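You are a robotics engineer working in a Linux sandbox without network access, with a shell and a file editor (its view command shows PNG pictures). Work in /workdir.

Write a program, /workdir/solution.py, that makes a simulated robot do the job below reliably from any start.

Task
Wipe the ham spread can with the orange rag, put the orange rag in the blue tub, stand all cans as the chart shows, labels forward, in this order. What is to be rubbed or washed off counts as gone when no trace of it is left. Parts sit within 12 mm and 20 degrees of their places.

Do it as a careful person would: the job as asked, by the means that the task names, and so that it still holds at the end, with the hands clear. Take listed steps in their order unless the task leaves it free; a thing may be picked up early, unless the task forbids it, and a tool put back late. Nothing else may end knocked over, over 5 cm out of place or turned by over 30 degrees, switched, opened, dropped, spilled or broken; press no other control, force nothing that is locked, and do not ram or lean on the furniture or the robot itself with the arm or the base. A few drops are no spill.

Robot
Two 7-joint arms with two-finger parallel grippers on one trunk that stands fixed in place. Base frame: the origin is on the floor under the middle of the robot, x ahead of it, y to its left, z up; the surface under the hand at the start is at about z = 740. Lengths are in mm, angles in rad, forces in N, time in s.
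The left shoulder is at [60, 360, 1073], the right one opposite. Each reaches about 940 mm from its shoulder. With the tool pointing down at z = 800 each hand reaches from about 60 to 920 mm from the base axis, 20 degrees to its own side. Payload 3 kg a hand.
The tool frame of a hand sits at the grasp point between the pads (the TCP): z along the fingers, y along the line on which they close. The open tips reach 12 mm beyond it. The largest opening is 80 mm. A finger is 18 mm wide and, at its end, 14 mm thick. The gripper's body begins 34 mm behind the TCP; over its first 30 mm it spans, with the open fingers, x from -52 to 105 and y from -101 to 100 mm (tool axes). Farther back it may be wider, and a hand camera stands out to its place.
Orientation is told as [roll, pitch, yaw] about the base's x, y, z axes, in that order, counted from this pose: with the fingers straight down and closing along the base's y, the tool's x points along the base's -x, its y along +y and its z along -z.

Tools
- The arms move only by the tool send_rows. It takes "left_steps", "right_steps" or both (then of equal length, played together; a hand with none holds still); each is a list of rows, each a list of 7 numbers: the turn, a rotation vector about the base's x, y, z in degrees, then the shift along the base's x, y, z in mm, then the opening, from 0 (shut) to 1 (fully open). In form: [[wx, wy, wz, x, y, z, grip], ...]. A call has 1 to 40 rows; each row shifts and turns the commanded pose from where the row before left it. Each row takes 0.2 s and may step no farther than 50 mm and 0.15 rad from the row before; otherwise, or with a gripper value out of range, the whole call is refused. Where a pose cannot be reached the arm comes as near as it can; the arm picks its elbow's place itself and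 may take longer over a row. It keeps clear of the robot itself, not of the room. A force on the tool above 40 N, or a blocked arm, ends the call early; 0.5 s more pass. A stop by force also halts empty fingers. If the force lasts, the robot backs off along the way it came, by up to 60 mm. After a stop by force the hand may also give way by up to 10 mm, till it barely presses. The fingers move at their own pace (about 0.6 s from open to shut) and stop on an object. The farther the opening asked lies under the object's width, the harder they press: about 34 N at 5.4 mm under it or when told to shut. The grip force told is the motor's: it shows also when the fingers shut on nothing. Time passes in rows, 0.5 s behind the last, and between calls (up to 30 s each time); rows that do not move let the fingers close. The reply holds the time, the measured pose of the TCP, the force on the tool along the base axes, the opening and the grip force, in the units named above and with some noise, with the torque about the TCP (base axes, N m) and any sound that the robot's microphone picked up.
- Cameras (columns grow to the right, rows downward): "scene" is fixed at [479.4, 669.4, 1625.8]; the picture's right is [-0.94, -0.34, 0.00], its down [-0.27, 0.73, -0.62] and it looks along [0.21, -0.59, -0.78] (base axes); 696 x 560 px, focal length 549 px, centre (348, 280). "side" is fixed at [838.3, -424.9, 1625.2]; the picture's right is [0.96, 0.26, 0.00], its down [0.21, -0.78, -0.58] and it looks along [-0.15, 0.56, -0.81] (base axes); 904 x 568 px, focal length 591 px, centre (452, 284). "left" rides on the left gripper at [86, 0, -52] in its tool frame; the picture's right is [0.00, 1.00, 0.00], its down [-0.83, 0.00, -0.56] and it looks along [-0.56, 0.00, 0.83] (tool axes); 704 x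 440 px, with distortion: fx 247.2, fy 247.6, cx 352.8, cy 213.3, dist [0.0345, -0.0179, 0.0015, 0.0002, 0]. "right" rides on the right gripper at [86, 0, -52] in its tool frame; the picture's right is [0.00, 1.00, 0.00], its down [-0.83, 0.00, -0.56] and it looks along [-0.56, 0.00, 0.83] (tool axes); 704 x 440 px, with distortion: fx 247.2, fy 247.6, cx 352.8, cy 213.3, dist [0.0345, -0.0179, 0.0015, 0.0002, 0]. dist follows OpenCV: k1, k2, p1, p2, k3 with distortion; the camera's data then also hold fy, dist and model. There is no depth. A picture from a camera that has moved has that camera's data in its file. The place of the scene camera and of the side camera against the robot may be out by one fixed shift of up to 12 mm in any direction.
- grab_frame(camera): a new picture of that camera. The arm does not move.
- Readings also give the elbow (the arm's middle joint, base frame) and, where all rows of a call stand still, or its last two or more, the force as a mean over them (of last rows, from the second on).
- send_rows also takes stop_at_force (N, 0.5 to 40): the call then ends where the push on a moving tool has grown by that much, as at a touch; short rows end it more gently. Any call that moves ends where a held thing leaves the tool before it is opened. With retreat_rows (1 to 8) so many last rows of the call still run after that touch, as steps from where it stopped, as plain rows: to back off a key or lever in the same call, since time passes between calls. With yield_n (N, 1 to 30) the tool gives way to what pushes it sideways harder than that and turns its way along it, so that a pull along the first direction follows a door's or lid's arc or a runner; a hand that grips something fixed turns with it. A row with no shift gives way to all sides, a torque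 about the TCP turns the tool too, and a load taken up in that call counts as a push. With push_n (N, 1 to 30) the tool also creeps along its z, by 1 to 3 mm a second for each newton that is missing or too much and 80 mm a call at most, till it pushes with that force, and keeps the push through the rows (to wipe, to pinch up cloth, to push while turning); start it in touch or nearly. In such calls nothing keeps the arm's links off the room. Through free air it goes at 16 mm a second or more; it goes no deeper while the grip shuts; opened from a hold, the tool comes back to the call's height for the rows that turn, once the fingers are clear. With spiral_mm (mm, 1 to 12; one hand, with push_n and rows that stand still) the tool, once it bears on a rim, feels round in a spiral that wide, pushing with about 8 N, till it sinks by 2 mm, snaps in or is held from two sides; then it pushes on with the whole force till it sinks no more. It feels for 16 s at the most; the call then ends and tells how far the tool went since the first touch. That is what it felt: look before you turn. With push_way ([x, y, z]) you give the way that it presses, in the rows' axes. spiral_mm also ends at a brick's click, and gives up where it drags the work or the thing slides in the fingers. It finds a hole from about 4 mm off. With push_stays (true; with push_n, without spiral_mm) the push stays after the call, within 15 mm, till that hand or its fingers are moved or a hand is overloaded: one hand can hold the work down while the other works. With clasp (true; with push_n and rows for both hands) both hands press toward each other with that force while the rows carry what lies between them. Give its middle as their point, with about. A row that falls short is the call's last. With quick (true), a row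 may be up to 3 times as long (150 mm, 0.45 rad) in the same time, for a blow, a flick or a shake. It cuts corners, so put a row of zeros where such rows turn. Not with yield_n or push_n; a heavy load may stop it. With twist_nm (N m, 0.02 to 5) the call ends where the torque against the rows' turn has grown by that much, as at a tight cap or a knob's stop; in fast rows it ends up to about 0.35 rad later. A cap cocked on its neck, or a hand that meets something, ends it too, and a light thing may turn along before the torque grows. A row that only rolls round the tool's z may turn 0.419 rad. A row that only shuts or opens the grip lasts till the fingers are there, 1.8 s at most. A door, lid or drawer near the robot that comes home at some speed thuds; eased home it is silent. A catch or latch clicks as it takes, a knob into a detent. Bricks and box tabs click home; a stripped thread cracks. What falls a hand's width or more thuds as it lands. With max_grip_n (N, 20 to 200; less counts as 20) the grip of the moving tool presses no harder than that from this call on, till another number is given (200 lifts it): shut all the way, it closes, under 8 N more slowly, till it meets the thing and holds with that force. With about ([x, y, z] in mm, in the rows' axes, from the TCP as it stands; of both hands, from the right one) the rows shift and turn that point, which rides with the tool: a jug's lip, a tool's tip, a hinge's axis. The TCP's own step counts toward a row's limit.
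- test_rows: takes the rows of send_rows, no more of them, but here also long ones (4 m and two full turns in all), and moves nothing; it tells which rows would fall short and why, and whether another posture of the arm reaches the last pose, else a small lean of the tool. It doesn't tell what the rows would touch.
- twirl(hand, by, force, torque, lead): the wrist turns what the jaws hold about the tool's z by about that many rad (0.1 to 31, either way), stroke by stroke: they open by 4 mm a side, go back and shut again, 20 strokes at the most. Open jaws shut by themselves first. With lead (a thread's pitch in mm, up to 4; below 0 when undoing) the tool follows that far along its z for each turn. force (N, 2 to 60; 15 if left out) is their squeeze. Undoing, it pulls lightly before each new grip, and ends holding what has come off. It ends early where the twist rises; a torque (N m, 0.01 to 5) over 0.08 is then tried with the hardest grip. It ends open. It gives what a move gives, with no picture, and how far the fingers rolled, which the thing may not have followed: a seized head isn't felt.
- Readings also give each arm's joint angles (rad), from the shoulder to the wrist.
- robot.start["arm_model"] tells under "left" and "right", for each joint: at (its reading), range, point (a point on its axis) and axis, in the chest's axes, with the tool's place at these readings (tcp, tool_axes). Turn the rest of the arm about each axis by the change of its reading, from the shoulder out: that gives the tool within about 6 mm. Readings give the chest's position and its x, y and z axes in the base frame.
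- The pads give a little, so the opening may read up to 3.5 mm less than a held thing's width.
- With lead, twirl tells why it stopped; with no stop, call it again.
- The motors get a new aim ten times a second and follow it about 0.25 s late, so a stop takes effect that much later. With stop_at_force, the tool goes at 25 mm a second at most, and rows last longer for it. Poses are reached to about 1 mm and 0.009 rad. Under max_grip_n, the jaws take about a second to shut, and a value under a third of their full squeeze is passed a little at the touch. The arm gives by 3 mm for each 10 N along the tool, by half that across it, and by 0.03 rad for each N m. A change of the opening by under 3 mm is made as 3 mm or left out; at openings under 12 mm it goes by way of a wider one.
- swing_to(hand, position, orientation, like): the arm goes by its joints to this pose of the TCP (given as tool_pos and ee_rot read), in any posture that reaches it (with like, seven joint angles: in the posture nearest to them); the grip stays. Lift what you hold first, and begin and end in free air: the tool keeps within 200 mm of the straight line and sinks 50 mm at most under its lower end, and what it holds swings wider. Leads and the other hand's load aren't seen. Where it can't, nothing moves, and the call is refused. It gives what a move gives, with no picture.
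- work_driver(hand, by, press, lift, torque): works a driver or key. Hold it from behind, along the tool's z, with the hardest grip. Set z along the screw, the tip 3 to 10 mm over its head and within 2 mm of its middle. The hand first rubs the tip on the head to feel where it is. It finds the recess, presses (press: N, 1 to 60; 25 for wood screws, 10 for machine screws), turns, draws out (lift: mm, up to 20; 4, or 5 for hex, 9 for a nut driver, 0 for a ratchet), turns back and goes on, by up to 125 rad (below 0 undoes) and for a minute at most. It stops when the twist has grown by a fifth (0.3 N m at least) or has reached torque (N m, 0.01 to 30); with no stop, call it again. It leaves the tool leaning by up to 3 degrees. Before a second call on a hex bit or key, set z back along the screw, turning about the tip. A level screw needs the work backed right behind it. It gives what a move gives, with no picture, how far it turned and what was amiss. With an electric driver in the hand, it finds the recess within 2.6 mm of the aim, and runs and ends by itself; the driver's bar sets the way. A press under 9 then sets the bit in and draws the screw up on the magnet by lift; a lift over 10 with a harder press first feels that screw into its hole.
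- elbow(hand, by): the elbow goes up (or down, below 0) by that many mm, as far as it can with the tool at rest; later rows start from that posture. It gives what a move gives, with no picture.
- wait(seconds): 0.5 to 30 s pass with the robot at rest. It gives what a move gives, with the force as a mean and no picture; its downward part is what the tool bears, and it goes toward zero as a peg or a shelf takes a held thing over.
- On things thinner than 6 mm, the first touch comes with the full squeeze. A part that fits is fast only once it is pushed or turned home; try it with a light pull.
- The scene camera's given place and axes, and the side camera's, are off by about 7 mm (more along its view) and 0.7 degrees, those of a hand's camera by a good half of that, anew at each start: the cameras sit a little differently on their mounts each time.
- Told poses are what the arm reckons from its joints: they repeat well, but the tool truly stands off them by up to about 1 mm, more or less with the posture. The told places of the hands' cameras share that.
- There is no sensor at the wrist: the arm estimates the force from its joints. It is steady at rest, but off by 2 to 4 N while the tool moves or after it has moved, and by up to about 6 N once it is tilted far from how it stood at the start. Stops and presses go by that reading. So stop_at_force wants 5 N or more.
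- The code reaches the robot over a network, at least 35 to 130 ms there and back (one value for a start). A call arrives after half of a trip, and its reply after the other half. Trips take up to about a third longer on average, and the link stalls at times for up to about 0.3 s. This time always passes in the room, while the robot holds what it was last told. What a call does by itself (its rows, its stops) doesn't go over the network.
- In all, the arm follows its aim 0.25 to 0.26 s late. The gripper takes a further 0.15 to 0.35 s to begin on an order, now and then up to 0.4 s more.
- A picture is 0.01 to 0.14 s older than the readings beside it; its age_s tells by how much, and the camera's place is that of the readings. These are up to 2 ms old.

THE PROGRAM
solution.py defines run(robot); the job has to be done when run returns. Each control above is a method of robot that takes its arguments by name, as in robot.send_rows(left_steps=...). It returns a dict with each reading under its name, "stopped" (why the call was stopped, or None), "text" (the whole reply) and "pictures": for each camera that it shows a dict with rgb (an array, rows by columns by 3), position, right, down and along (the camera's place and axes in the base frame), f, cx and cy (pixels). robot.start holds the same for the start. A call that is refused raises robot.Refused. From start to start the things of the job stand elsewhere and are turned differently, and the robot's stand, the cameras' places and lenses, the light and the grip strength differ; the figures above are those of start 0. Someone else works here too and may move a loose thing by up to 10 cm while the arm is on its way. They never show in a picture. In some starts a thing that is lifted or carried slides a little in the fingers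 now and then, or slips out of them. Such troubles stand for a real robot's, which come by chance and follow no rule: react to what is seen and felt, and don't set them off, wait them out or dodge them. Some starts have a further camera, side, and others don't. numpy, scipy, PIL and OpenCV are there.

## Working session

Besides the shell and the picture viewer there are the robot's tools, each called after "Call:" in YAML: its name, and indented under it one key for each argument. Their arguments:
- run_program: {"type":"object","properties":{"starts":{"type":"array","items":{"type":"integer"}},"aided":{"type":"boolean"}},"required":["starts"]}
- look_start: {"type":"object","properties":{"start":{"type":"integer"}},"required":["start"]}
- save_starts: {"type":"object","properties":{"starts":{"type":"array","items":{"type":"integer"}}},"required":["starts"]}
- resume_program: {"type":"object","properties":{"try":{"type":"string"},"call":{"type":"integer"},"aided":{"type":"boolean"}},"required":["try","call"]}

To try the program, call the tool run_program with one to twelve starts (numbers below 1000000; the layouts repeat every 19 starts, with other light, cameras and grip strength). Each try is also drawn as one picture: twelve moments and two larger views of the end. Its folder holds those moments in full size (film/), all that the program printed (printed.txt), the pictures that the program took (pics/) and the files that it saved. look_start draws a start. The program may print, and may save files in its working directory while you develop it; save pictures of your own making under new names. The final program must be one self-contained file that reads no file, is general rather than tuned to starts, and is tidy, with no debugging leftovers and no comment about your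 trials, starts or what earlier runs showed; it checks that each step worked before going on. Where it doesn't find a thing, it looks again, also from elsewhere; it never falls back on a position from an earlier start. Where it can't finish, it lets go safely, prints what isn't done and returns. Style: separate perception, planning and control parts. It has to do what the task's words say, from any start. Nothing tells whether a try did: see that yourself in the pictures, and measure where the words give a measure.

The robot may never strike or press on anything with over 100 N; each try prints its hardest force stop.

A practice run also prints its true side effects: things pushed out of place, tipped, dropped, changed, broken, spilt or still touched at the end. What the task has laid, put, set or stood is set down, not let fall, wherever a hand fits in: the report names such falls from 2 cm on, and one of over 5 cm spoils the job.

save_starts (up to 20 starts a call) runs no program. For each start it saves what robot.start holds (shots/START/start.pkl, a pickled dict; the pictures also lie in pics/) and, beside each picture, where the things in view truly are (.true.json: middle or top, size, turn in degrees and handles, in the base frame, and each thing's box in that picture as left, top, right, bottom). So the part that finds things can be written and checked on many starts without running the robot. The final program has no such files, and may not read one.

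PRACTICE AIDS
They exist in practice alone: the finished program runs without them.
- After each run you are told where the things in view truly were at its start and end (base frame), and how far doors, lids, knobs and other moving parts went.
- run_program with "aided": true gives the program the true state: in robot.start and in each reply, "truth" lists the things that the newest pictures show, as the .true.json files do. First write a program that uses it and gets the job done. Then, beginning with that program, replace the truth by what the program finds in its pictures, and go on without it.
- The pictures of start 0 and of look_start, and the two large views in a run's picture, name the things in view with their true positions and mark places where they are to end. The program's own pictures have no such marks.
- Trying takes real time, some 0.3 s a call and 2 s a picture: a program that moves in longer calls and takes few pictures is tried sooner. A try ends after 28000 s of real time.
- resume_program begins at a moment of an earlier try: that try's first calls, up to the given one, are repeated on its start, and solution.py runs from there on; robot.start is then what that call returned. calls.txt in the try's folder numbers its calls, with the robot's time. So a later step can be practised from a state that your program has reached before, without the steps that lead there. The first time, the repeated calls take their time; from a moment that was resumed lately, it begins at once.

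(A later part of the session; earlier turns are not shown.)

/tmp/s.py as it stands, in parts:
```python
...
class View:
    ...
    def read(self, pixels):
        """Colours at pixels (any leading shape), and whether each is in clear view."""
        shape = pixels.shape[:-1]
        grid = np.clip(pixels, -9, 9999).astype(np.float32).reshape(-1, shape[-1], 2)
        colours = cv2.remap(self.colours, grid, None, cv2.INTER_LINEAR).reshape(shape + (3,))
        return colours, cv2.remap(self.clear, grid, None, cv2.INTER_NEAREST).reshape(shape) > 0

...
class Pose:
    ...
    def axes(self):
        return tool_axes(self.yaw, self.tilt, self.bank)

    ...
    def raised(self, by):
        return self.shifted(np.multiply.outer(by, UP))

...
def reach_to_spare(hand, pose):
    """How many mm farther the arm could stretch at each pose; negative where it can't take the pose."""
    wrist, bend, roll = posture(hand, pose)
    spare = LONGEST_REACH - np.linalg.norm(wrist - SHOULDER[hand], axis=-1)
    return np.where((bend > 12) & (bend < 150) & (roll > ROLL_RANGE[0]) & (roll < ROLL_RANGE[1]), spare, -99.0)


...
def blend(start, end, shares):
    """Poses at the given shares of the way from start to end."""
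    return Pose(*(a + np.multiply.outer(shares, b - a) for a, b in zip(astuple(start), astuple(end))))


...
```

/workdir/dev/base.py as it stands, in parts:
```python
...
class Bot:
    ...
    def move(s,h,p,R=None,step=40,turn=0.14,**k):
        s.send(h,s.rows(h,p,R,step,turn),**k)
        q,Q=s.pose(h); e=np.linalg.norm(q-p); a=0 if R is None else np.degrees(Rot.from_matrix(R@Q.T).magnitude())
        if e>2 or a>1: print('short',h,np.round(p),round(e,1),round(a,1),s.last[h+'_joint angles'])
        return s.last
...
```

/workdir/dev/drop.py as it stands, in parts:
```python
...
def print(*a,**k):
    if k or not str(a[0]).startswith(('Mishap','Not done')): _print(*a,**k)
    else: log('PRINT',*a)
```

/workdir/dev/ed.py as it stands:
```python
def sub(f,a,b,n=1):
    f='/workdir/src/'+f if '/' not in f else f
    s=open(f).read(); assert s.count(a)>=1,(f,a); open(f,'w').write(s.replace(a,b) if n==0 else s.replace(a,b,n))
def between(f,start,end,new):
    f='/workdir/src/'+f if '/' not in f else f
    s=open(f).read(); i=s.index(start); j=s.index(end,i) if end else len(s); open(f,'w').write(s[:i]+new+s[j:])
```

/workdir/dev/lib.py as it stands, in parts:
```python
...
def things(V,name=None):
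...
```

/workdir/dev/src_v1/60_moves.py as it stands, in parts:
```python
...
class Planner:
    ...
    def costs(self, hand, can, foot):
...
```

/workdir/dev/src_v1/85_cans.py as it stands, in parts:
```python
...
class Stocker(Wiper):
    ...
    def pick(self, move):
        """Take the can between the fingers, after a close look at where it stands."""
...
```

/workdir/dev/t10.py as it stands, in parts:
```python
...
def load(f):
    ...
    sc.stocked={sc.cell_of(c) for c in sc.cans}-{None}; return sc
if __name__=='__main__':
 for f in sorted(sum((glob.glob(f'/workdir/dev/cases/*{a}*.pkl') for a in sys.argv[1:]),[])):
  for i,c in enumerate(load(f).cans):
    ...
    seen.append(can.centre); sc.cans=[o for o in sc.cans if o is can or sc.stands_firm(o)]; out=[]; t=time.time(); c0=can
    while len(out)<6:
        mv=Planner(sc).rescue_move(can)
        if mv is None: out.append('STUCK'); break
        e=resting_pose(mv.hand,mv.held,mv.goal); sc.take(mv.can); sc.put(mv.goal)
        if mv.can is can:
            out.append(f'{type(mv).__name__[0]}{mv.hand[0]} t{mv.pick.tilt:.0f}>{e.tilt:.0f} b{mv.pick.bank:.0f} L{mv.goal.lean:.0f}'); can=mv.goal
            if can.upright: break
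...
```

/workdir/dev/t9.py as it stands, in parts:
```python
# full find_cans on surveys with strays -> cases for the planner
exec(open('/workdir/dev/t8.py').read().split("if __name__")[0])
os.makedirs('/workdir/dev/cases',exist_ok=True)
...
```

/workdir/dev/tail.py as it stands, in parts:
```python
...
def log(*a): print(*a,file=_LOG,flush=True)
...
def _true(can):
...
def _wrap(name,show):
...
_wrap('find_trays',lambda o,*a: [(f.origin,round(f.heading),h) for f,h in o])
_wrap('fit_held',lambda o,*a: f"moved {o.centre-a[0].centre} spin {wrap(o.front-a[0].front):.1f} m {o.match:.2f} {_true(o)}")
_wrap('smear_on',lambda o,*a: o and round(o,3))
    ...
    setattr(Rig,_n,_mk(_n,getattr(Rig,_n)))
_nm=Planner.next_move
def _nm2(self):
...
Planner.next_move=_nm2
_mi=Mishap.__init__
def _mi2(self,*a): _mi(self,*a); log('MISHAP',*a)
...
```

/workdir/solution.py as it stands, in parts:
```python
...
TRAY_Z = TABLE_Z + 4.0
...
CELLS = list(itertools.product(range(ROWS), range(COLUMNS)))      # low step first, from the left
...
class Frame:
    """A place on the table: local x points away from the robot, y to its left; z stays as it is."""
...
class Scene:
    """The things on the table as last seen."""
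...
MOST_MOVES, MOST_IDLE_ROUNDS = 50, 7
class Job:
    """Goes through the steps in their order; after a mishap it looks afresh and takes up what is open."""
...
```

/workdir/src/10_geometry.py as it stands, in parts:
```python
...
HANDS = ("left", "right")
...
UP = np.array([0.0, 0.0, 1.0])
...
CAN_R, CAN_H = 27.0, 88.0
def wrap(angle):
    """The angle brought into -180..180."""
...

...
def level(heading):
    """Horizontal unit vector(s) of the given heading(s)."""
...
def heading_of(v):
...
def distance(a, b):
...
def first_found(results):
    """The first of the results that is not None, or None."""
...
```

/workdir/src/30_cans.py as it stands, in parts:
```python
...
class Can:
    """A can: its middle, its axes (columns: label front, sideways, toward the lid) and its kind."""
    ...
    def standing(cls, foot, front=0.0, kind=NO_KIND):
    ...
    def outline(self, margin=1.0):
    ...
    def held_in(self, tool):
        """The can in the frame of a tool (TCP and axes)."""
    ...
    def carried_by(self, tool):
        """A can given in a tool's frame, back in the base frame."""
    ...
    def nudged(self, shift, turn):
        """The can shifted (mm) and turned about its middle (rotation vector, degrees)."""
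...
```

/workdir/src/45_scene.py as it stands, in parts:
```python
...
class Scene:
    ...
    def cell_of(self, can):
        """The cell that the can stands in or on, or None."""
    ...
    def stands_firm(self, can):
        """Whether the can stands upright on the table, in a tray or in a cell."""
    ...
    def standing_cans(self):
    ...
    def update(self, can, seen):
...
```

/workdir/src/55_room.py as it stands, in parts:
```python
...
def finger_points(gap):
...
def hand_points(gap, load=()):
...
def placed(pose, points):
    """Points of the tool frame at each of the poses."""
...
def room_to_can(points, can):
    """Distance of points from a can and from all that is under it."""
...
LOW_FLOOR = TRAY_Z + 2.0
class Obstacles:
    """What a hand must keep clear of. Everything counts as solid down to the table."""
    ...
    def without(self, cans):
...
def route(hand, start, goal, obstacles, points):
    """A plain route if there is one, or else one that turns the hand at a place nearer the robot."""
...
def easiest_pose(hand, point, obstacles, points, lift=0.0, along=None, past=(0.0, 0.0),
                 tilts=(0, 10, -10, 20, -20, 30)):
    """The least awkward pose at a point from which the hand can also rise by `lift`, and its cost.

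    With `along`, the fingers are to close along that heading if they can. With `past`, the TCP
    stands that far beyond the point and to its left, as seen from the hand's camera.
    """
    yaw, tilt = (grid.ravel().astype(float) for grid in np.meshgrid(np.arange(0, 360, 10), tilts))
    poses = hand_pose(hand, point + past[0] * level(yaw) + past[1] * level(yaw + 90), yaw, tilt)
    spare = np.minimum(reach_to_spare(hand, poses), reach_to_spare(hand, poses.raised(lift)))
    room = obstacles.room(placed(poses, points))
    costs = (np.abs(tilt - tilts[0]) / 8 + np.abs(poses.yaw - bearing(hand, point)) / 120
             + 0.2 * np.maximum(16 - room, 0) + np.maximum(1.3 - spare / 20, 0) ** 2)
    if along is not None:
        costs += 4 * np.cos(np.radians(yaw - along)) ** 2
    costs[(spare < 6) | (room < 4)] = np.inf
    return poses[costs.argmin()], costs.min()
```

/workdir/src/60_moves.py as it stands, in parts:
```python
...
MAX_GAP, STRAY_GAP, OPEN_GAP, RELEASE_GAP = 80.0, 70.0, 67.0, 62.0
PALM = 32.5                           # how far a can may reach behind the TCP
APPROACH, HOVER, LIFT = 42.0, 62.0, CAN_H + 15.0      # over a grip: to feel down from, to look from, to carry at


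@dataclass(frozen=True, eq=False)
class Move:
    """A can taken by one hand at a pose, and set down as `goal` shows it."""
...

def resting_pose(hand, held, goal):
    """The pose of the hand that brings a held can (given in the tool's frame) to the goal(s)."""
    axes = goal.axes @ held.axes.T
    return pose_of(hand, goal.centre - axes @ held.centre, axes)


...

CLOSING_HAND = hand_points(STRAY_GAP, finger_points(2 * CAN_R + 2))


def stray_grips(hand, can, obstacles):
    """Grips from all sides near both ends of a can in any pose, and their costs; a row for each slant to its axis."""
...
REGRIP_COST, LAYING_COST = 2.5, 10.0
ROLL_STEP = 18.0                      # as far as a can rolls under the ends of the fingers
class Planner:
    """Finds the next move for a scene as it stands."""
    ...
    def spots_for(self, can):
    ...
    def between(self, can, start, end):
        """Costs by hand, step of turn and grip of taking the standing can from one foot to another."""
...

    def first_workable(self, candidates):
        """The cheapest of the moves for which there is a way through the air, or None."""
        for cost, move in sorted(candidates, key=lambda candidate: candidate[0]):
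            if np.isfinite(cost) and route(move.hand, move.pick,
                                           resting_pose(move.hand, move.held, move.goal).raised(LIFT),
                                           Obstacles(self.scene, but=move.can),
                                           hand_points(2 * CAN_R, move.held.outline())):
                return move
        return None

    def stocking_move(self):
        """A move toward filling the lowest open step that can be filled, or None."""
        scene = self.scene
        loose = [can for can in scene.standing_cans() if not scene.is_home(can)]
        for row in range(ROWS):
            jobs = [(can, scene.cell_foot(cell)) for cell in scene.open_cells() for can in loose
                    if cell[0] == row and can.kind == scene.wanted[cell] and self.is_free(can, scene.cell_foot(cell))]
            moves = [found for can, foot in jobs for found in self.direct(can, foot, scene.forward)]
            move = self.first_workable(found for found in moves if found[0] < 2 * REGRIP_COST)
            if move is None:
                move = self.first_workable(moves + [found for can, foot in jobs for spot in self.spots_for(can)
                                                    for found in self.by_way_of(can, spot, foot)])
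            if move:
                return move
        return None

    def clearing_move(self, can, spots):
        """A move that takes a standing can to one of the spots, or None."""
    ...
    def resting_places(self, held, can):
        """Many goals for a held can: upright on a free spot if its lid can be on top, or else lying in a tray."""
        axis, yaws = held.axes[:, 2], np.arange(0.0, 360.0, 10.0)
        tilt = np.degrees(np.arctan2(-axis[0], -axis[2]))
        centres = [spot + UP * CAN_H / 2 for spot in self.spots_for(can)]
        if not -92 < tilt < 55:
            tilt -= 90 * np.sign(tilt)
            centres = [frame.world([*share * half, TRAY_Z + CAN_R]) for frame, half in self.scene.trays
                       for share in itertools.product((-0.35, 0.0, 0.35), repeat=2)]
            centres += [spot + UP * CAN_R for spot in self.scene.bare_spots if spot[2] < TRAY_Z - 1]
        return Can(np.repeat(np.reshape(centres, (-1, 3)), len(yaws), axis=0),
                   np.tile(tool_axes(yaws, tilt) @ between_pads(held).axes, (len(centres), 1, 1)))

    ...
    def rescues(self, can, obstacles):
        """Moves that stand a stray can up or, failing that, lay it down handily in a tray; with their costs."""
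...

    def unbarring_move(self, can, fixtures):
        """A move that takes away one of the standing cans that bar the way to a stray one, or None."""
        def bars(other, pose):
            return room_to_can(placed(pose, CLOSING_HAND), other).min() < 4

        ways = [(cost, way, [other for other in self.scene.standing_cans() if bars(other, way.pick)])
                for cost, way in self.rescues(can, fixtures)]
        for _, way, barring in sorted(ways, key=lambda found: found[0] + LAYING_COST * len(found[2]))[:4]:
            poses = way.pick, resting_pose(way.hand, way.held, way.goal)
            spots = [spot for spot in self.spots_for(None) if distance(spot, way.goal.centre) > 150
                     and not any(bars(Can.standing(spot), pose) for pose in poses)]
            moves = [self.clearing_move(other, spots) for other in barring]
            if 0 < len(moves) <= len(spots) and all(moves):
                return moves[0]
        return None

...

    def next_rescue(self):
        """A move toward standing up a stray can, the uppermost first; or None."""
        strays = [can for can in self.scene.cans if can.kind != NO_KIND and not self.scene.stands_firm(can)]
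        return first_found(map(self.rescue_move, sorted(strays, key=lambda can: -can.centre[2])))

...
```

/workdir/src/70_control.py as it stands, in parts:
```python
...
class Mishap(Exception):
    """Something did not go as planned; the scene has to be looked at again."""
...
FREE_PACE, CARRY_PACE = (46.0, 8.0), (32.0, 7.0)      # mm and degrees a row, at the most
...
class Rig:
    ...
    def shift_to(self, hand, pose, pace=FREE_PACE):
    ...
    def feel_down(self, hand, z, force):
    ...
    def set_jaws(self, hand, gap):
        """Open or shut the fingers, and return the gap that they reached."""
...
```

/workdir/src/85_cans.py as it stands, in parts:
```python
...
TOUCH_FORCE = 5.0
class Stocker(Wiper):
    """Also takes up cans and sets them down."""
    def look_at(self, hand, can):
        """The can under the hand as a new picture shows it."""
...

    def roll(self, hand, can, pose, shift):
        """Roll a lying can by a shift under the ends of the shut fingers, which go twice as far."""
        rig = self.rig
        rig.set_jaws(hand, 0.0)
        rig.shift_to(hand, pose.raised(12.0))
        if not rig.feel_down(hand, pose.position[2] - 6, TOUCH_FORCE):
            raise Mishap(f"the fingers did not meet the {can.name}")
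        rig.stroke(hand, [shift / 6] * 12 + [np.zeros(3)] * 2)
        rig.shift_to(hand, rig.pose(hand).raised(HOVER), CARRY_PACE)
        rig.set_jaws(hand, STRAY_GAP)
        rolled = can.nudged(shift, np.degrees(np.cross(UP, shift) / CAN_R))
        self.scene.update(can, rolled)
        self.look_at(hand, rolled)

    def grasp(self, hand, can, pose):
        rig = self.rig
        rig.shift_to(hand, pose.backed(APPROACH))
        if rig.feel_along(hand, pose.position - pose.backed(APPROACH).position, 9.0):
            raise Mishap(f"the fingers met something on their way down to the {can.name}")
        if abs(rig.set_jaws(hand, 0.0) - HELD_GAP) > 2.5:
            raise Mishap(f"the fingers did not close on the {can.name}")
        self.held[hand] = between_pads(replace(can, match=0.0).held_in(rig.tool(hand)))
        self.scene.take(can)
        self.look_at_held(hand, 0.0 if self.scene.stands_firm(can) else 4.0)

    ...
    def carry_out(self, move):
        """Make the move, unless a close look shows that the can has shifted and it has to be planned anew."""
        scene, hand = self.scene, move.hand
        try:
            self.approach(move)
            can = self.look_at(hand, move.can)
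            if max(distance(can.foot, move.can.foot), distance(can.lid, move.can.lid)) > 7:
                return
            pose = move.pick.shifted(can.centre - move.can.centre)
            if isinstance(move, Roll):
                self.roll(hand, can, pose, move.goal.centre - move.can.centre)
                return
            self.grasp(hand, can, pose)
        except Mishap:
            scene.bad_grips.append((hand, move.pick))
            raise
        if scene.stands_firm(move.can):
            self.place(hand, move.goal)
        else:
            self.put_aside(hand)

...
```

```bash
cd /workdir && pkill -f t9.py; cat > /tmp/e4.py <<'E'
import sys; sys.path.insert(0,'/workdir/dev')
from ed import *
between('60_moves.py','@dataclass(frozen=True, eq=False)\nclass Move:','def resting_pose','''CLOSING_HAND, FIST = hand_points(STRAY_GAP, finger_points(2 * CAN_R + 2)), hand_points(0.0)


@dataclass(frozen=True, eq=False)
class Move:
    """A can taken by one hand at a pose, and set down as `goal` shows it."""
    hand: str
    can: Can
    pick: Pose
    goal: Can

    @property
    def held(self):
        return self.can.held_in((self.pick.position, self.pick.axes))

    @property
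    def end(self):
        return resting_pose(self.hand, self.held, self.goal)

    def space(self):
        """Points of the hand where it comes down among the things."""
        return np.vstack([placed(pose, CLOSING_HAND) for pose in (self.pick, self.end)])


@dataclass(frozen=True, eq=False)
class Shove(Move):
    """A lying can rolled or dragged to the goal under the shut fingers, which go from `pick` by `stroke`."""
    stroke: np.ndarray

    @property
    def end(self):
        return self.pick.shifted(self.stroke)

    def space(self):
        return placed(blend(self.pick, self.end, np.linspace(0, 1, 7)), FIST).reshape(-1, 3)


''')
sub('60_moves.py','''to look from, to carry at


CLOSING_HAND''','''to look from, to carry at
CLOSING_HAND''')
sub('60_moves.py','''CLOSING_HAND = hand_points(STRAY_GAP, finger_points(2 * CAN_R + 2))


''','')
between('60_moves.py','    def first_workable(self','    def stocking_move','''    def can_carry(self, move):
        """Whether there is a way through the air for the move."""
        return isinstance(move, Shove) or route(move.hand, move.pick, move.end.raised(LIFT),
                                                Obstacles(self.scene, but=move.can),
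                                                hand_points(2 * CAN_R, move.held.outline())) is not None

    def first_workable(self, candidates):
        """The cheapest of the moves that can be made, or None."""
        return first_found(move for cost, move in sorted(candidates, key=lambda candidate: candidate[0])
                           if np.isfinite(cost) and self.can_carry(move))

''')
between('60_moves.py','    def unbarring_move(self','    def next_rescue','''    def ways_out(self, can, fixtures):
        """For a can that lies too close to a wall to be gripped: shifts toward more room, each with its stroke."""
        def shifted(by):
            return replace(can, centre=can.centre + by)

        def has_room(lying):
            return any(np.isfinite(stray_grips(hand, lying, fixtures)[1]).any() for hand in self.hands)

        if abs(can.lean - 90) > 15 or has_room(can):
            return
        around, heading = Obstacles(self.scene, can, floor=0.0), heading_of(can.axes[:, 2])
        tightest = min(0.0, around.room(can.outline(0.0))) - 2
        askew = wrap(4 * (self.scene.stand.heading - heading)) / 4          # it may slide along the stand
        askew *= abs(askew) < 20
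        for turn in (-90, 90, askew, askew + 180):
            rolls, step = abs(turn) == 90, ROLL_STEP * level(heading + turn)
            clear = list(itertools.takewhile(lambda count: around.room(shifted(count * step).outline(0.0)) > tightest,
                                             range(1, 4 if rolls else 10)))
            enough = first_found(count for count in clear if has_room(shifted(count * step)))
            if enough:
                drag = min(enough + 1, clear[-1], 4) * step
                yield (step, 2 * step) if rolls else (drag, drag)

    def shoves(self, can, ways_out, obstacles):
        """Moves that shove a lying can along the ways out, with their costs."""
        for (shift, stroke), hand, along in itertools.product(ways_out, self.hands, (0, -12, 12, -24, 24)):
            rolled = stroke - shift
            touch = can.centre + along * can.axes[:, 2] + UP * (CAN_R + 12) - rolled / 2
            pose, cost = easiest_pose(hand, touch, obstacles, FIST, HOVER, heading_of(shift) if rolled.any() else None,
                                      tilts=(0, 15, -15, 30, -30, 40), stroke=stroke)
            goal = can.nudged(shift, np.degrees(np.cross(UP, rolled) / CAN_R))
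            if np.isfinite(cost):
                yield cost + abs(along) / 12 + np.linalg.norm(stroke) / 30, Shove(hand, can, pose, goal, stroke)

    def unbarring_move(self, barred):
        """A move that takes away one of the standing cans that bar the easiest of the given moves, or None."""
        def bars(can, move):
            return room_to_can(move.space(), can).min() < 4

        ways = [(cost, way, [can for can in self.scene.standing_cans() if bars(can, way)]) for cost, way in barred]
        for _, way, barring in sorted(ways, key=lambda found: found[0] + LAYING_COST * len(found[2]))[:4]:
            spots = [spot for spot in self.spots_for(None)
                     if distance(spot, way.goal.centre) > 150 and not bars(Can.standing(spot), way)]
            moves = [self.clearing_move(can, spots) for can in barring]
            if 0 < len(moves) <= len(spots) and all(moves):
                return moves[0]
        return None

    def rescue_move(self, can):
        """A move that takes up a stray can or makes room for that; or None."""
        def moves(among):
            return self.shoves(can, ways_out, among) if ways_out else self.rescues(can, among)

        obstacles = Obstacles(self.scene, can, LOW_FLOOR)
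        fixtures = obstacles.without(self.scene.standing_cans())
        ways_out = list(self.ways_out(can, fixtures))
        return self.first_workable(moves(obstacles)) or self.unbarring_move(moves(fixtures))

''')
sub('55_room.py','''                 tilts=(0, 10, -10, 20, -20, 30)):
    """The least awkward pose at a point from which the hand can also rise by `lift`, and its cost.
''','''                 tilts=(0, 10, -10, 20, -20, 30), stroke=None):
    """The least awkward pose at a point from which the hand can rise by `lift` or go by `stroke`, and its cost.
''')
sub('55_room.py','''    spare = np.minimum(reach_to_spare(hand, poses), reach_to_spare(hand, poses.raised(lift)))
    room = obstacles.room(placed(poses, points))
''','''    stages = [poses] if stroke is None else [poses.shifted(share * stroke) for share in np.linspace(0, 1, 7)]
    spare = np.min([reach_to_spare(hand, stage) for stage in stages + [poses.raised(lift)]], axis=0)
    room = np.min([obstacles.room(placed(stage, points)) for stage in stages], axis=0)
''')
between('85_cans.py','    def roll(self','    def grasp(self','''    def shove(self, can, pose, move):
        """Roll or drag a lying can under the ends of the shut fingers."""
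        rig, hand = self.rig, move.hand
        rig.set_jaws(hand, 0.0)
        rig.shift_to(hand, pose.raised(12.0))
        if not rig.feel_down(hand, pose.position[2] - 6, TOUCH_FORCE):
            raise Mishap(f"the fingers did not meet the {can.name}")
        count = round(np.linalg.norm(move.stroke) / 3)
        rig.stroke(hand, [move.stroke / count] * count + [np.zeros(3)] * 2)
        rig.shift_to(hand, rig.pose(hand).raised(HOVER), CARRY_PACE)
        rig.set_jaws(hand, STRAY_GAP)
        self.scene.update(can, move.goal)
        self.look_at(hand, move.goal)

''')
sub('85_cans.py','''            if isinstance(move, Roll):
                self.roll(hand, can, pose, move.goal.centre - move.can.centre)''','''            if isinstance(move, Shove):
                self.shove(can, pose, move)''')
sub('/workdir/dev/t10.py','e=resting_pose(mv.hand,mv.held,mv.goal)','e=mv.end')
sub('/workdir/dev/t10.py',"L{mv.goal.lean:.0f}');","L{mv.goal.lean:.0f}'+(f' {mv.stroke.round()}' if isinstance(mv,Shove) else ''));")
sub('/workdir/dev/t10.py',"len(out)<6","len(out)<8")
E
python3 /tmp/e4.py; OMP_NUM_THREADS=1 python3 dev/t10.py 133_5 147_3 153_3 012_161_1 162_4 165_2 013_164_2 | cut -c1-260;  OMP_NUM_THREADS=1 python3 dev/t11.py 4 | grep -A3 coconut
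```

```text
011_133_5 [629. -20. 767.] st [-170. -136.] axis [-0.85 -0.52 -0.01] tub 47 6s clear|Mr t-15>-15 b0 L90|Mr t15>-75 b-0 L0
011_133_5 [690. 423. 846.] st [-29. 288.] axis [-0.84  0.24  0.49] tub 363 1s Ml t61>0 b-3 L0
011_133_5 [872. -29. 767.] st [  67. -190.] axis [0.99 0.16 0.01] tub 277 1s STUCK
011_147_3 [ 713. -164.  793.] st [-66. -31.] axis [0.18 0.98 0.  ] tub 110 6s clear|Mr t0>-0 b-15 L90|Ml t0>-90 b-0 L0
011_147_3 [864.  32. 766.] st [ 46. 190.] axis [ 0.98 -0.19  0.  ] tub 272 22s clear|Sl t30>30 b0 L90 [-71.  14.   0.]|Sl t0>0 b0 L90 [-71.  14.   0.]|Mr t15>15 b8 L90|Mr t-45>45 b-0 L0
011_153_3 [719. 175. 793.] st [-62.  49.] axis [-0.12  0.99  0.08] tub 85 0s Ml t-4>-90 b8 L0
011_153_3 [681. -28. 767.] st [-134. -144.] axis [0.08 1.   0.01] tub 32 10s Sr t0>0 b0 L89 [  6. -35.   0.]|clear|Ml t-16>-15 b8 L90|Ml t30>-60 b0 L0
012_161_1 [605.  16. 766.] st [-179.   21.] axis [-0.98  0.22 -0.01] tub 33 10s Sl t0>0 b0 L90 [-54.   1.   0.]|Ml t-45>45 b-1 L0
012_162_4 [888. 251. 766.] st [117. 205.] axis [ 0.71 -0.7  -0.  ] tub 243 1s STUCK
013_164_2 [633.  50. 765.] st [-152.   17.] axis [ 0.58 -0.81 -0.06] tub 79 2s Mr t-12>-15 b-3 L90|Ml t30>-60 b0 L0
013_165_2 [806. 251. 774.] st [ 44. 189.] axis [0.98 0.08 0.16] tub 194 20s Sl t0>0 b0 L81 [-72.  -6.   0.]|Sl t0>0 b0 L83 [-3. 36.  0.]|Sl t0>0 b0 L84 [-6. 35.  0.]|clear|Ml t-6>-90 b5 L0
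coconut cream can [ 901. -102.  854.] vote 0.23 max 0.8 [609.56 -92.06 774.5 ] above 508
 rough [872.46 -95.67 849.5 ] [ 0.97 -0.16  0.19] 0.11
 fine [873.55 -95.5  849.53] [ 0.96 -0.17  0.2 ] 0.12
 scores [0.09 0.04 0.05 0.12 0.13 0.07] off [0.06 0.48 0.53 0.18 0.   0.09]
```

```bash
cd /workdir && cat > /tmp/d1.py <<'E'
exec(open('/workdir/dev/t10.py').read().split("if __name__=='__main__':\n for")[0])
for f,p in(('011_133_5',[872,-29,767]),('012_162_4',[888,251,766])):
    sc=load(f'/workdir/dev/cases/{f}.pkl'); can=min(sc.cans,key=lambda c:distance(c.centre,np.array(p))); sc.cans=[o for o in sc.cans if o is can or sc.stands_firm(o)]
    P=Planner(sc); ob=Obstacles(sc,can,LOW_FLOOR); fx=ob.without(sc.standing_cans())
    print(f,sc.stand.origin,sc.stand.heading,[(t.origin,t.heading,h) for t,h in sc.trays])
    for h in HANDS:
        po,co=stray_grips(h,can,fx); ok=np.isfinite(co); print(h,ok.sum(),[(round(po.yaw[i]),round(po.tilt[i]),round(po.bank[i]),round(co[i],1)) for i in list(zip(*np.nonzero(ok)))[:6]])
    R=list(P.rescues(can,fx)); print([(round(c,1),m.hand,[sc.cell_of(o) or o.centre for o in sc.standing_cans() if room_to_can(m.space(),o).min()<4]) for c,m in R], len(P.spots_for(None)))
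    ar=Obstacles(sc,can,floor=0.); hd=heading_of(can.axes[:,2])
    for t in(-90,90,0,180): print(t,[round(float(ar.room(replace(can,centre=can.centre+k*18*level(hd+t)).outline(0.))),1) for k in range(6)])
E
OMP_NUM_THREADS=1 python3 /tmp/d1.py
```

```text
011_133_5 [771.07 145.38] 10.627973209852204 [(array([746.  , 429.47]), 6.225829124450684, array([127.02,  85.77])), (array([ 753.5, -153. ]), 8.901715278625488, array([126.95,  86.5 ]))]
left 0 []
right 0 []
[] 17
-90 [-1.8, -1.6, -3.6, 3.9, 21.9, 28.4]
90 [-1.8, -11.3, -11.1, -11.2, -11.2, -10.7]
0 [-1.8, -1.8, -12.3, -26.9, -38.1, -43.6]
180 [-1.8, -1.9, -2.3, -2.9, -3.2, -3.6]
012_162_4 [781.19  40.74] 2.66247317652933 [(array([744.08, 358.78]), 20.07152557373047, array([127.45,  86.14])), (array([ 763.91, -282.36]), 75.63542175292969, array([ 86.32, 127.19]))]
left 6 [(-45, 15, -2, np.float64(5.5)), (-45, 30, -10, np.float64(6.2)), (-45, 30, -2, np.float64(4.5)), (-45, 30, -2, np.float64(4.2)), (-45, 30, -2, np.float64(5.0)), (-45, 30, 5, np.float64(6.1))]
right 0 []
[] 14
-90 [11.5, 11.4, -1.9, -12.1, -25.3, -35.0]
90 [11.5, 3.9, 0.9, 1.1, -0.5, 7.0]
0 [11.5, 2.9, -9.6, -22.1, -33.4, -44.6]
180 [11.5, -3.8, -3.2, 6.4, 2.5, -9.0]
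```

View /workdir/dev/v.png

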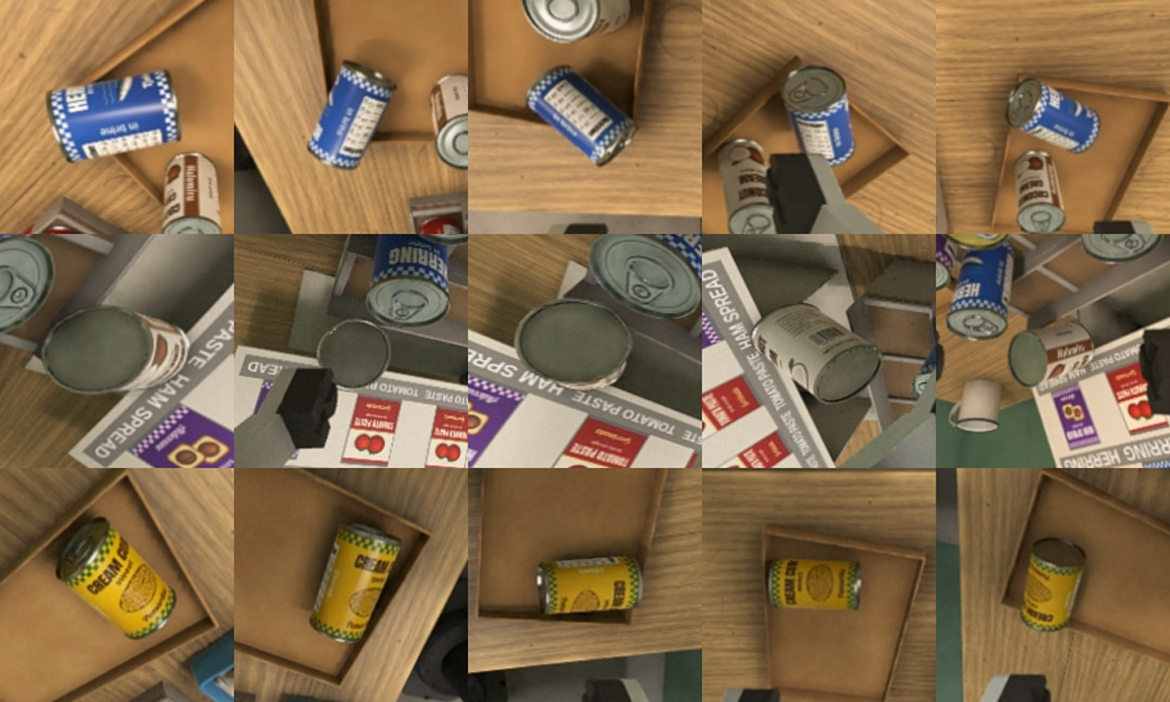

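```bash
cd /workdir && cat > /tmp/e5.py <<'E'
import sys; sys.path.insert(0,'/workdir/dev')
from ed import *
between('60_moves.py','        def shifted(by):','    def shoves(self','''        def has_room(shift):
            lying = replace(can, centre=can.centre + shift)
            return any(np.isfinite(stray_grips(hand, lying, fixtures)[1]).any() for hand in self.hands)

        def passes(shift):
            return around.room(can.outline(-5.0) + np.linspace(0, shift, 40)[:, None]).min() > -1

        if abs(can.lean - 90) > 15 or has_room(0.0):
            return
        around, heading = Obstacles(self.scene, can, floor=0.0), heading_of(can.axes[:, 2])
        askew = wrap(4 * (self.scene.stand.heading - heading)) / 4
        askew *= abs(askew) < 20                                    # it may slide along the stand
        for turn in (-90, 90, askew, askew + 180):
            rolls, step = abs(turn) == 90, ROLL_STEP * level(heading + turn)
            counts = [count for count in range(1, 4 if rolls else 10) if passes(count * step)]
            enough = first_found(count for count in counts if has_room(count * step))
            if enough:
                drag = min(enough + 1, counts[-1], 4) * step
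                yield (step, 2 * step) if rolls else (drag, drag)

''')
t='/workdir/dev/tail.py'
sub(t,'''_wrap('fit_held',lambda o,*a: f"moved {o.centre-a[0].centre} spin {wrap(o.front-a[0].front):.1f} m {o.match:.2f} {_true(o)}")''','''_wrap('fit_held',lambda o,*a: f"moved {o.centre-a[0].centre} spin {wrap(o.front-a[0].front):.1f} m {o.match:.2f} {_true(o.carried_by(a[1].tool))}")''')
between(t,'_nm=Planner.next_move','_mi=Mishap','''_co0=Stocker.carry_out
def _co1(self,m):
    e=m.end
    log('MOVE',f"{m.hand} {'SHOVE '+str(m.stroke) if isinstance(m,Shove) else ''}{m.can.name} {m.can.centre} L{m.can.lean:.0f} -> {self.scene.cell_of(m.goal) or m.goal.centre} L{m.goal.lean:.0f} yaw {m.pick.yaw:.0f}->{e.yaw:.0f} tilt {m.pick.tilt:.0f}->{e.tilt:.0f} bank {m.pick.bank:.0f} held {m.held.centre}"); return _co0(self,m)
Stocker.carry_out=_co1
''')
E
python3 /tmp/e5.py; OMP_NUM_THREADS=1 python3 dev/t10.py 133_5 147_3 153_3 012_161_1 165_2 | grep " S[lr]\||S[lr]\|STUCK" | cut -c1-260; grep -n "^DROP" runs/013_start165/log.txt; sed -n "$(grep -n '^DROP' runs/013_start165/log.txt | sed -n 2p | cut -d: -f1),+4p" runs/013_start165/log.txt | cut -c1-150; head -3 runs/013_start165/calls.txt | cut -c1-200
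```

```text
011_133_5 [872. -29. 767.] st [  67. -190.] axis [0.99 0.16 0.01] tub 277 0s STUCK
011_147_3 [864.  32. 766.] st [ 46. 190.] axis [ 0.98 -0.19  0.  ] tub 272 20s clear|Sl t30>30 b0 L90 [-71.  14.   0.]|Sl t0>0 b0 L90 [-71.  14.   0.]|Mr t15>15 b8 L90|Mr t-45>45 b-0 L0
011_153_3 [681. -28. 767.] st [-134. -144.] axis [0.08 1.   0.01] tub 32 1s STUCK
012_161_1 [605.  16. 766.] st [-179.   21.] axis [-0.98  0.22 -0.01] tub 33 7s Sl t0>0 b0 L90 [-54.   1.   0.]|Ml t-45>45 b-1 L0
013_165_2 [806. 251. 774.] st [ 44. 189.] axis [0.98 0.08 0.16] tub 194 14s Sl t0>0 b0 L81 [-72.  -6.   0.]|Sl t0>0 b0 L81 [-72.  -6.   0.]|clear|Ml t6>-75 b11 L0
91:DROP 14 25 [723.2, 231.6, 933.2] None []
161:DROP 11 19 [763.5, 189.2, 955.2] None []
249:DROP 12 24 [708.0, -267.2, 935.5] None []
319:DROP 17 26 [812.9, 150.9, 976.7] None []
DROP 11 19 [763.5, 189.2, 955.2] None []
MISHAP dropped
PRINT Mishap: dropped
  send left 1 {} 399.4 [763.5, 189.2, 955.2] F [0.5, 0.4, -0.2] gap 0.0 None
  send left 1 {} 401.0 [763.5, 189.2, 955.2] F [0.5, 0.5, -0.3] gap 66.9 None
1 2.0 s send_rows
2 3.6 s send_rows
3 3.8 s grab_frame
```

```bash
cd /workdir && python3 - <<'E'
import sys; sys.path.insert(0,'/workdir/dev')
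from ed import *
sub('60_moves.py','''            return around.room(can.outline(-5.0) + np.linspace(0, shift, 40)[:, None]).min() > -1
''','''            room = around.room(can.outline(-5.0) + np.linspace(0, shift, 40)[:, None])
            return room.min() > min(room[0], 0) - 1
''')
E
cat > /tmp/d1.py <<'E'
exec(open('/workdir/dev/t10.py').read().split("if __name__=='__main__':\n for")[0])
for f,p in(('011_133_5',[872,-29,767]),('011_153_3',[681,-28,767])):
    sc=load(f'/workdir/dev/cases/{f}.pkl'); can=min(sc.cans,key=lambda c:distance(c.centre,np.array(p))); sc.cans=[o for o in sc.cans if o is can or sc.stands_firm(o)]
    ar=Obstacles(sc,can,floor=0.); hd=heading_of(can.axes[:,2]); print([b.room(can.outline(-5.)).min().round(1) for b in ar.blocks])
    for t in(-90,90,0,180): print(t,[round(float(ar.room(can.outline(-5.)+k*9*level(hd+t))),1) for k in range(12)])
E
OMP_NUM_THREADS=1 python3 /tmp/d1.py; OMP_NUM_THREADS=1 python3 dev/t10.py 133_5 153_3 | grep " S[lr]\||S[lr]\|STUCK" | cut -c1-260; grep -E " 40[01]\.. s" runs/013_start165/calls.txt
```

```text
[np.float64(51.1), np.float64(3.6), np.float64(5.7), np.float64(5.7), np.float64(358.0), np.float64(-2.9), np.float64(225.9)]
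-90 [-2.9, -2.3, -2.3, -3.4, -3.3, 1.3, 8.8, 17.8, 26.8, 28.5, 28.5, 28.4]
90 [-2.9, -5.4, -11.4, -11.2, -11.2, -11.1, -11.3, -11.3, -11.0, -10.8, -10.6, -10.3]
0 [-2.9, -3.0, -3.0, -3.0, -5.4, -13.2, -20.3, -26.6, -32.4, -37.0, -38.6, -38.7]
180 [-2.9, -2.9, -2.9, -2.8, -2.8, -2.7, -3.1, -3.0, -3.0, -2.9, -2.9, -2.9]
[np.float64(4.3), np.float64(68.3), np.float64(132.3), np.float64(193.3), np.float64(320.5), np.float64(3.4), np.float64(4.9)]
-90 [3.4, -4.4, -10.1, -15.1, -19.2, -22.2, -23.8, -23.8, -23.8, -22.4, -19.6, -26.6]
90 [3.4, -4.0, -3.6, -2.8, -2.0, -3.4, -2.7, 6.3, 15.3, 16.5, 11.2, 2.2]
0 [3.4, 2.1, -0.2, -2.5, -4.6, -5.7, -8.0, -10.1, -10.1, -12.2, -14.5, -15.1]
180 [3.4, 2.2, -0.4, -3.0, -2.9, -2.5, -3.8, -2.1, -3.3, -2.0, -3.4, -1.7]
011_133_5 [872. -29. 767.] st [  67. -190.] axis [0.99 0.16 0.01] tub 277 1s STUCK
011_153_3 [681. -28. 767.] st [-134. -144.] axis [0.08 1.   0.01] tub 32 1s STUCK
200 401.0 s send_rows
```

```bash
cd /workdir && python3 - <<'E'
import sys; sys.path.insert(0,'/workdir/dev')
from ed import *
sub('60_moves.py','''            counts = [count for count in range(1, 4 if rolls else 10) if passes(count * step)]''','''            counts = [count for count in range(1, 4 if rolls else 15) if passes((count - 0.9 * (not rolls)) * step)]''')
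E
OMP_NUM_THREADS=1 python3 dev/t10.py 133_5 153_3 | grep " S[lr]\||S[lr]\|STUCK" | cut -c1-260
cat > dev/resume.py <<'E'
# python3 dev/resume.py RUN SURVEY  -> hook that restores the scene's memory after a resume
import pickle,sys,numpy as np
d=sys.argv[1]; S=pickle.load(open(d+'/scene.pkl','rb')); st=S['states'][int(sys.argv[2])]; m=np.load(d+'/mounts.npy')
L=lambda a:f"np.array({np.asarray(a).tolist()})"; F=lambda f:f"Frame({L(f[0])},{float(f[1])})"
print(f'''
_ji=Job.__init__
def _ji2(self,robot):
    _ji(self,robot); w=self.worker; self.wiped=True; self.moves=MOST_MOVES-{sys.argv[3]}
    w.rig.mounts['left'][:]={L(m[0])}; w.rig.mounts['right'][:]={L(m[1])}
    w.scene=Scene({F(S['stand'])},{F(S['chart'])},dict(zip(CELLS,[2,2,2,0,5,3,3,3,1,1,4,4])),{F(S['tub'])})
    w.scene.trays=[{','.join(f"({F(a)},{L(h)})" for a,h in S['trays'])}]
    w.scene.cans=[{','.join(f"Can({L(c[0])},{L(c[1])},{c[2]})" for c in st['cans'])}]
    w.scene.stocked={set(st['stocked']) or 'set()'}; w.scene.bare_spots=[{','.join(map(L,st['bare']))}]
Job.__init__=_ji2
MOST_IDLE_ROUNDS=2
''')
E
cat src/*.py dev/tail.py > solution.py; python3 dev/resume.py runs/013_start165 2 7 >> solution.py; python3 -c "import ast;ast.parse(open('/workdir/solution.py').read())"
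```

```text
011_133_5 [872. -29. 767.] st [  67. -190.] axis [0.99 0.16 0.01] tub 277 1s STUCK
011_153_3 [681. -28. 767.] st [-134. -144.] axis [0.08 1.   0.01] tub 32 8s Sr t0>0 b0 L89 [  3. -18.   0.]|clear|Mr t16>15 b-8 L90|Ml t30>-60 b-0 L0
```

Call:
resume_program:
  try: "013_start165"
  call: 200
  aided: true

```text
start 165: the program ran to its end; ended at 631 s after 109 calls; force stops 0; side effects: none; picture: runs/014_start165/film.png
truly, at the start (base frame, mm): ham spread can middle [709.0, -184.0, 788.0], turned -75.0 degrees; orange rag middle [592.0, 118.0, 751.0], its own corners [[591.0, 221.0, 749.0], [659.0, 136.0, 743.0], [584.0, 35.0, 780.0], [655.0, 85.0, 755.0]], 51% lying open; rag tub top [609.0, -41.0, 744.0], turned -85.0 degrees; cream corn can middle [863.0, 400.0, 788.0], turned 6.0 degrees; tomato paste can middle [783.0, 420.0, 788.0], turned -174.0 degrees; herring can middle [702.0, 439.0, 788.0], turned -69.0 degrees; herring can middle [844.0, 318.0, 788.0], turned -149.0 degrees; coconut cream can middle [763.0, 338.0, 788.0], turned -89.0 degrees; chicken loaf can middle [682.0, 358.0, 788.0], turned -124.0 degrees; coconut cream can middle [792.0, -184.0, 788.0], turned -80.0 degrees; cream corn can middle [626.0, -184.0, 788.0], turned -150.0 degrees; tomato paste can middle [792.0, -268.0, 788.0], turned 60.0 degrees; herring can middle [709.0, -268.0, 788.0], turned -10.0 degrees; tomato paste can middle [626.0, -268.0, 788.0], turned -125.0 degrees; left delivery tray middle [773.0, 379.0, 751.0], turned -104.0 degrees; right delivery tray middle [709.0, -226.0, 751.0], turned -90.0 degrees
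truly, at the end (base frame, mm): ham spread can middle [726.0, -64.0, 806.0], turned -85.0 degrees; orange rag middle [610.0, -48.0, 759.0], its own corners [[583.0, 2.0, 747.0], [634.0, 18.0, 747.0], [580.0, -94.0, 752.0], [649.0, -1.0, 747.0]], 37% lying open; rag tub top [608.0, -40.0, 744.0], turned -85.0 degrees; cream corn can middle [863.0, 403.0, 788.0], turned 7.0 degrees; tomato paste can middle [704.0, 172.0, 806.0], turned -85.0 degrees; herring can middle [705.0, 448.0, 788.0], turned -73.0 degrees; herring can middle [846.0, 323.0, 788.0], turned -147.0 degrees; coconut cream can middle [764.0, 344.0, 788.0], turned -86.0 degrees; chicken loaf can middle [678.0, 239.0, 767.0], turned -85.0 degrees; coconut cream can middle [792.0, -184.0, 788.0], turned -80.0 degrees; cream corn can middle [626.0, -184.0, 788.0], turned -150.0 degrees; tomato paste can middle [712.0, 93.0, 806.0], turned -84.0 degrees; herring can middle [709.0, -268.0, 788.0], turned -10.0 degrees; tomato paste can middle [719.0, 13.0, 806.0], turned -84.0 degrees
Mishap: the chicken loaf can is not where it should be
Mishap: stopped in row 6 (left hand): the held thing left the tool; the commanded pose is now the measured one
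Not done: standing the chicken loaf can on step 2, place 1
Not done: standing the herring can on step 2, place 2
Not done: standing the herring can on step 2, place 3
Not done: standing the herring can on step 2, place 4
Not done: standing the cream corn can on step 3, place 1
Not done: standing the cream corn can on step 3, place 2
Not done: standing the coconut cream can on step 3, place 3
Not done: standing the coconut cream can on step 3, place 4
```

```bash
cd /workdir && grep -vE "survey|find_cans|find_tub|rag_in" runs/014_start165/log.txt | cut -c1-190 | sed -E 's/stopped in row.*asked.*/TOUCH/' | head -70
```

```text
  raise_elbow left 0.744 -> 0.576 [-0.2  0.1  0.3] None
  swing_to left 0.363 -> 0.003 [ 1.   0.2 -0.3] None
  find_stray chicken loaf can [806.  251.6 774.4] axis [0.98, 0.08, 0.16] m 0.84
MOVE left SHOVE [-71.7  -6.4   0. ]chicken loaf can [806.  251.6 774.4] L81 -> [734.3 245.2 774.4] L81 yaw 80->80 tilt 0->0 bank 0 held [ 0.  0. 39.]
  send left 1 {} 486.2 [450.0, 419.7, 1059.7] F [1.7, 0.1, -0.6] gap 69.9 None
  pic 18 left look_at 489.5
  find_stray_again chicken loaf can [805.5 249.8 776.5] moved [-0.5 -1.8  2.1] axis [0.99, 0.1, 0.14] m 0.60 err [-1.5 -1.2  2.5] front 73 lean 82.0/80 
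  send left 1 {} 493.2 [805.3, 251.7, 875.6] F [0.3, 0.9, -1.0] gap 0.0 None
  send left 5 {'stop_at_force': 5.0} 496.3 [805.5, 249.7, 814.6] F [-0.2, 1.3, 0.1] gap 0.0 TOUCH
  send left 26 {'push_n': 4.0, 'push_way': [0, 0, -1]} 502.2 [734.9, 242.5, 805.3] F [4.2, 1.1, 4.3] gap 0.0 None
  send left 1 {} 505.0 [733.8, 242.4, 865.0] F [0.9, 0.7, -1.5] gap 69.8 None
  pic 19 left look_at 505.0
  find_stray_again None
MISHAP the chicken loaf can is not where it should be
  find_stray chicken loaf can [748.3 245.4 767.4] axis [1.0, 0.09, -0.0] m 0.90
MOVE left SHOVE [-71.7  -6.4   0. ]chicken loaf can [748.3 245.4 767.4] L90 -> [676.6 239.  767.4] L90 yaw 70->70 tilt 0->0 bank 0 held [ 0.  0. 39.]
  pic 38 left look_at 589.3
  find_stray_again chicken loaf can [747.7 244.4 769.1] moved [-0.5 -1.   1.7] axis [1.0, 0.1, -0.02] m 0.72 err [-1.3 -1.6  2.1] front 92 lean 91.4/90 
  send left 1 {} 593.2 [748.2, 245.5, 868.3] F [0.4, -0.5, 0.3] gap 0.0 None
  send left 5 {'stop_at_force': 5.0} 596.6 [748.3, 244.1, 805.2] F [1.5, 0.6, 0.8] gap 0.0 TOUCH
  send left 26 {'push_n': 4.0, 'push_way': [0, 0, -1]} 602.4 [676.8, 237.8, 805.2] F [1.5, 0.9, 6.0] gap 0.0 None
  send left 1 {} 605.6 [675.7, 236.7, 864.5] F [1.9, -1.0, -2.4] gap 70.3 None
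  pic 39 left look_at 605.6
  find_stray_again chicken loaf can [677.2 238.8 767.5] moved [ 0.7 -0.3  0.1] axis [1.0, 0.09, 0.0] m 0.92 err [-0.8 -0.2  0.5] front 90 lean 89.7/90 
MOVE left herring can [701.7 441.  788. ] L0 -> (1, 1) L0 yaw -20->-37 tilt 0->-0 bank 0 held [ 0.  0. 24.]
  send left 1 {} 613.1 [675.7, 236.7, 864.5] F [1.9, -1.0, -2.4] gap 67.3 None
  pic 40 left look_at 616.9
  find_again herring can [702.3 441.4 788. ] moved [0.6 0.3 0. ] m 0.91 err [0.3 0.4 0. ] front 1 lean 0.0/0 
  send left 10 {'stop_at_force': 9.0} 621.0 [702.1, 441.2, 812.6] F [0.8, 0.9, -1.2] gap 67.3 None
  send left 1 {} 622.8 [702.4, 441.3, 812.1] F [0.8, 0.3, -1.7] gap 53.5 None
  pic 41 left look_at_held 622.8
  fit_held moved [-1.  0.  0.] spin 1.6 m 0.87 err [ 1.2 -1.1  0. ] front -1 lean 0.3/0 
  send left 21 {} 624.8 [701.8, 441.2, 925.8] F [1.9, 0.2, -1.1] gap 0.0 stopped in row 6 (left hand): the held thing left the tool; the commanded pose is now the measured one
MISHAP stopped in row 6 (left hand): the held thing left the tool; the commanded pose is now the measured one
  send left 1 {} 625.6 [701.9, 441.2, 925.8] F [2.1, 0.1, -1.2] gap 0.0 None
  send left 1 {} 627.0 [701.9, 441.2, 925.7] F [2.1, 0.1, -1.2] gap 66.6 None
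```

```bash
cd /workdir && python3 - <<'E'
import sys; sys.path.insert(0,'/workdir/dev')
from ed import *
sub('60_moves.py','''if spot[2] < TRAY_Z - 1]
''','''if spot[2] < TRAY_Z - 1]
            centres += [can.centre] if can and can.centre[2] < TRAY_Z + CAN_R + 2 else []
''')
E
cat src/*.py dev/tail.py > solution.py; python3 -c "import ast;ast.parse(open('/workdir/solution.py').read())"; rm -rf runs/00*/pics runs/010*/pics runs/011*/pics runs/012*/pics runs/013*/pics 2>/dev/null; df -h /workdir | tail -1
```

```text
/dev/vda        252G  2.8G   79G   4% /
```

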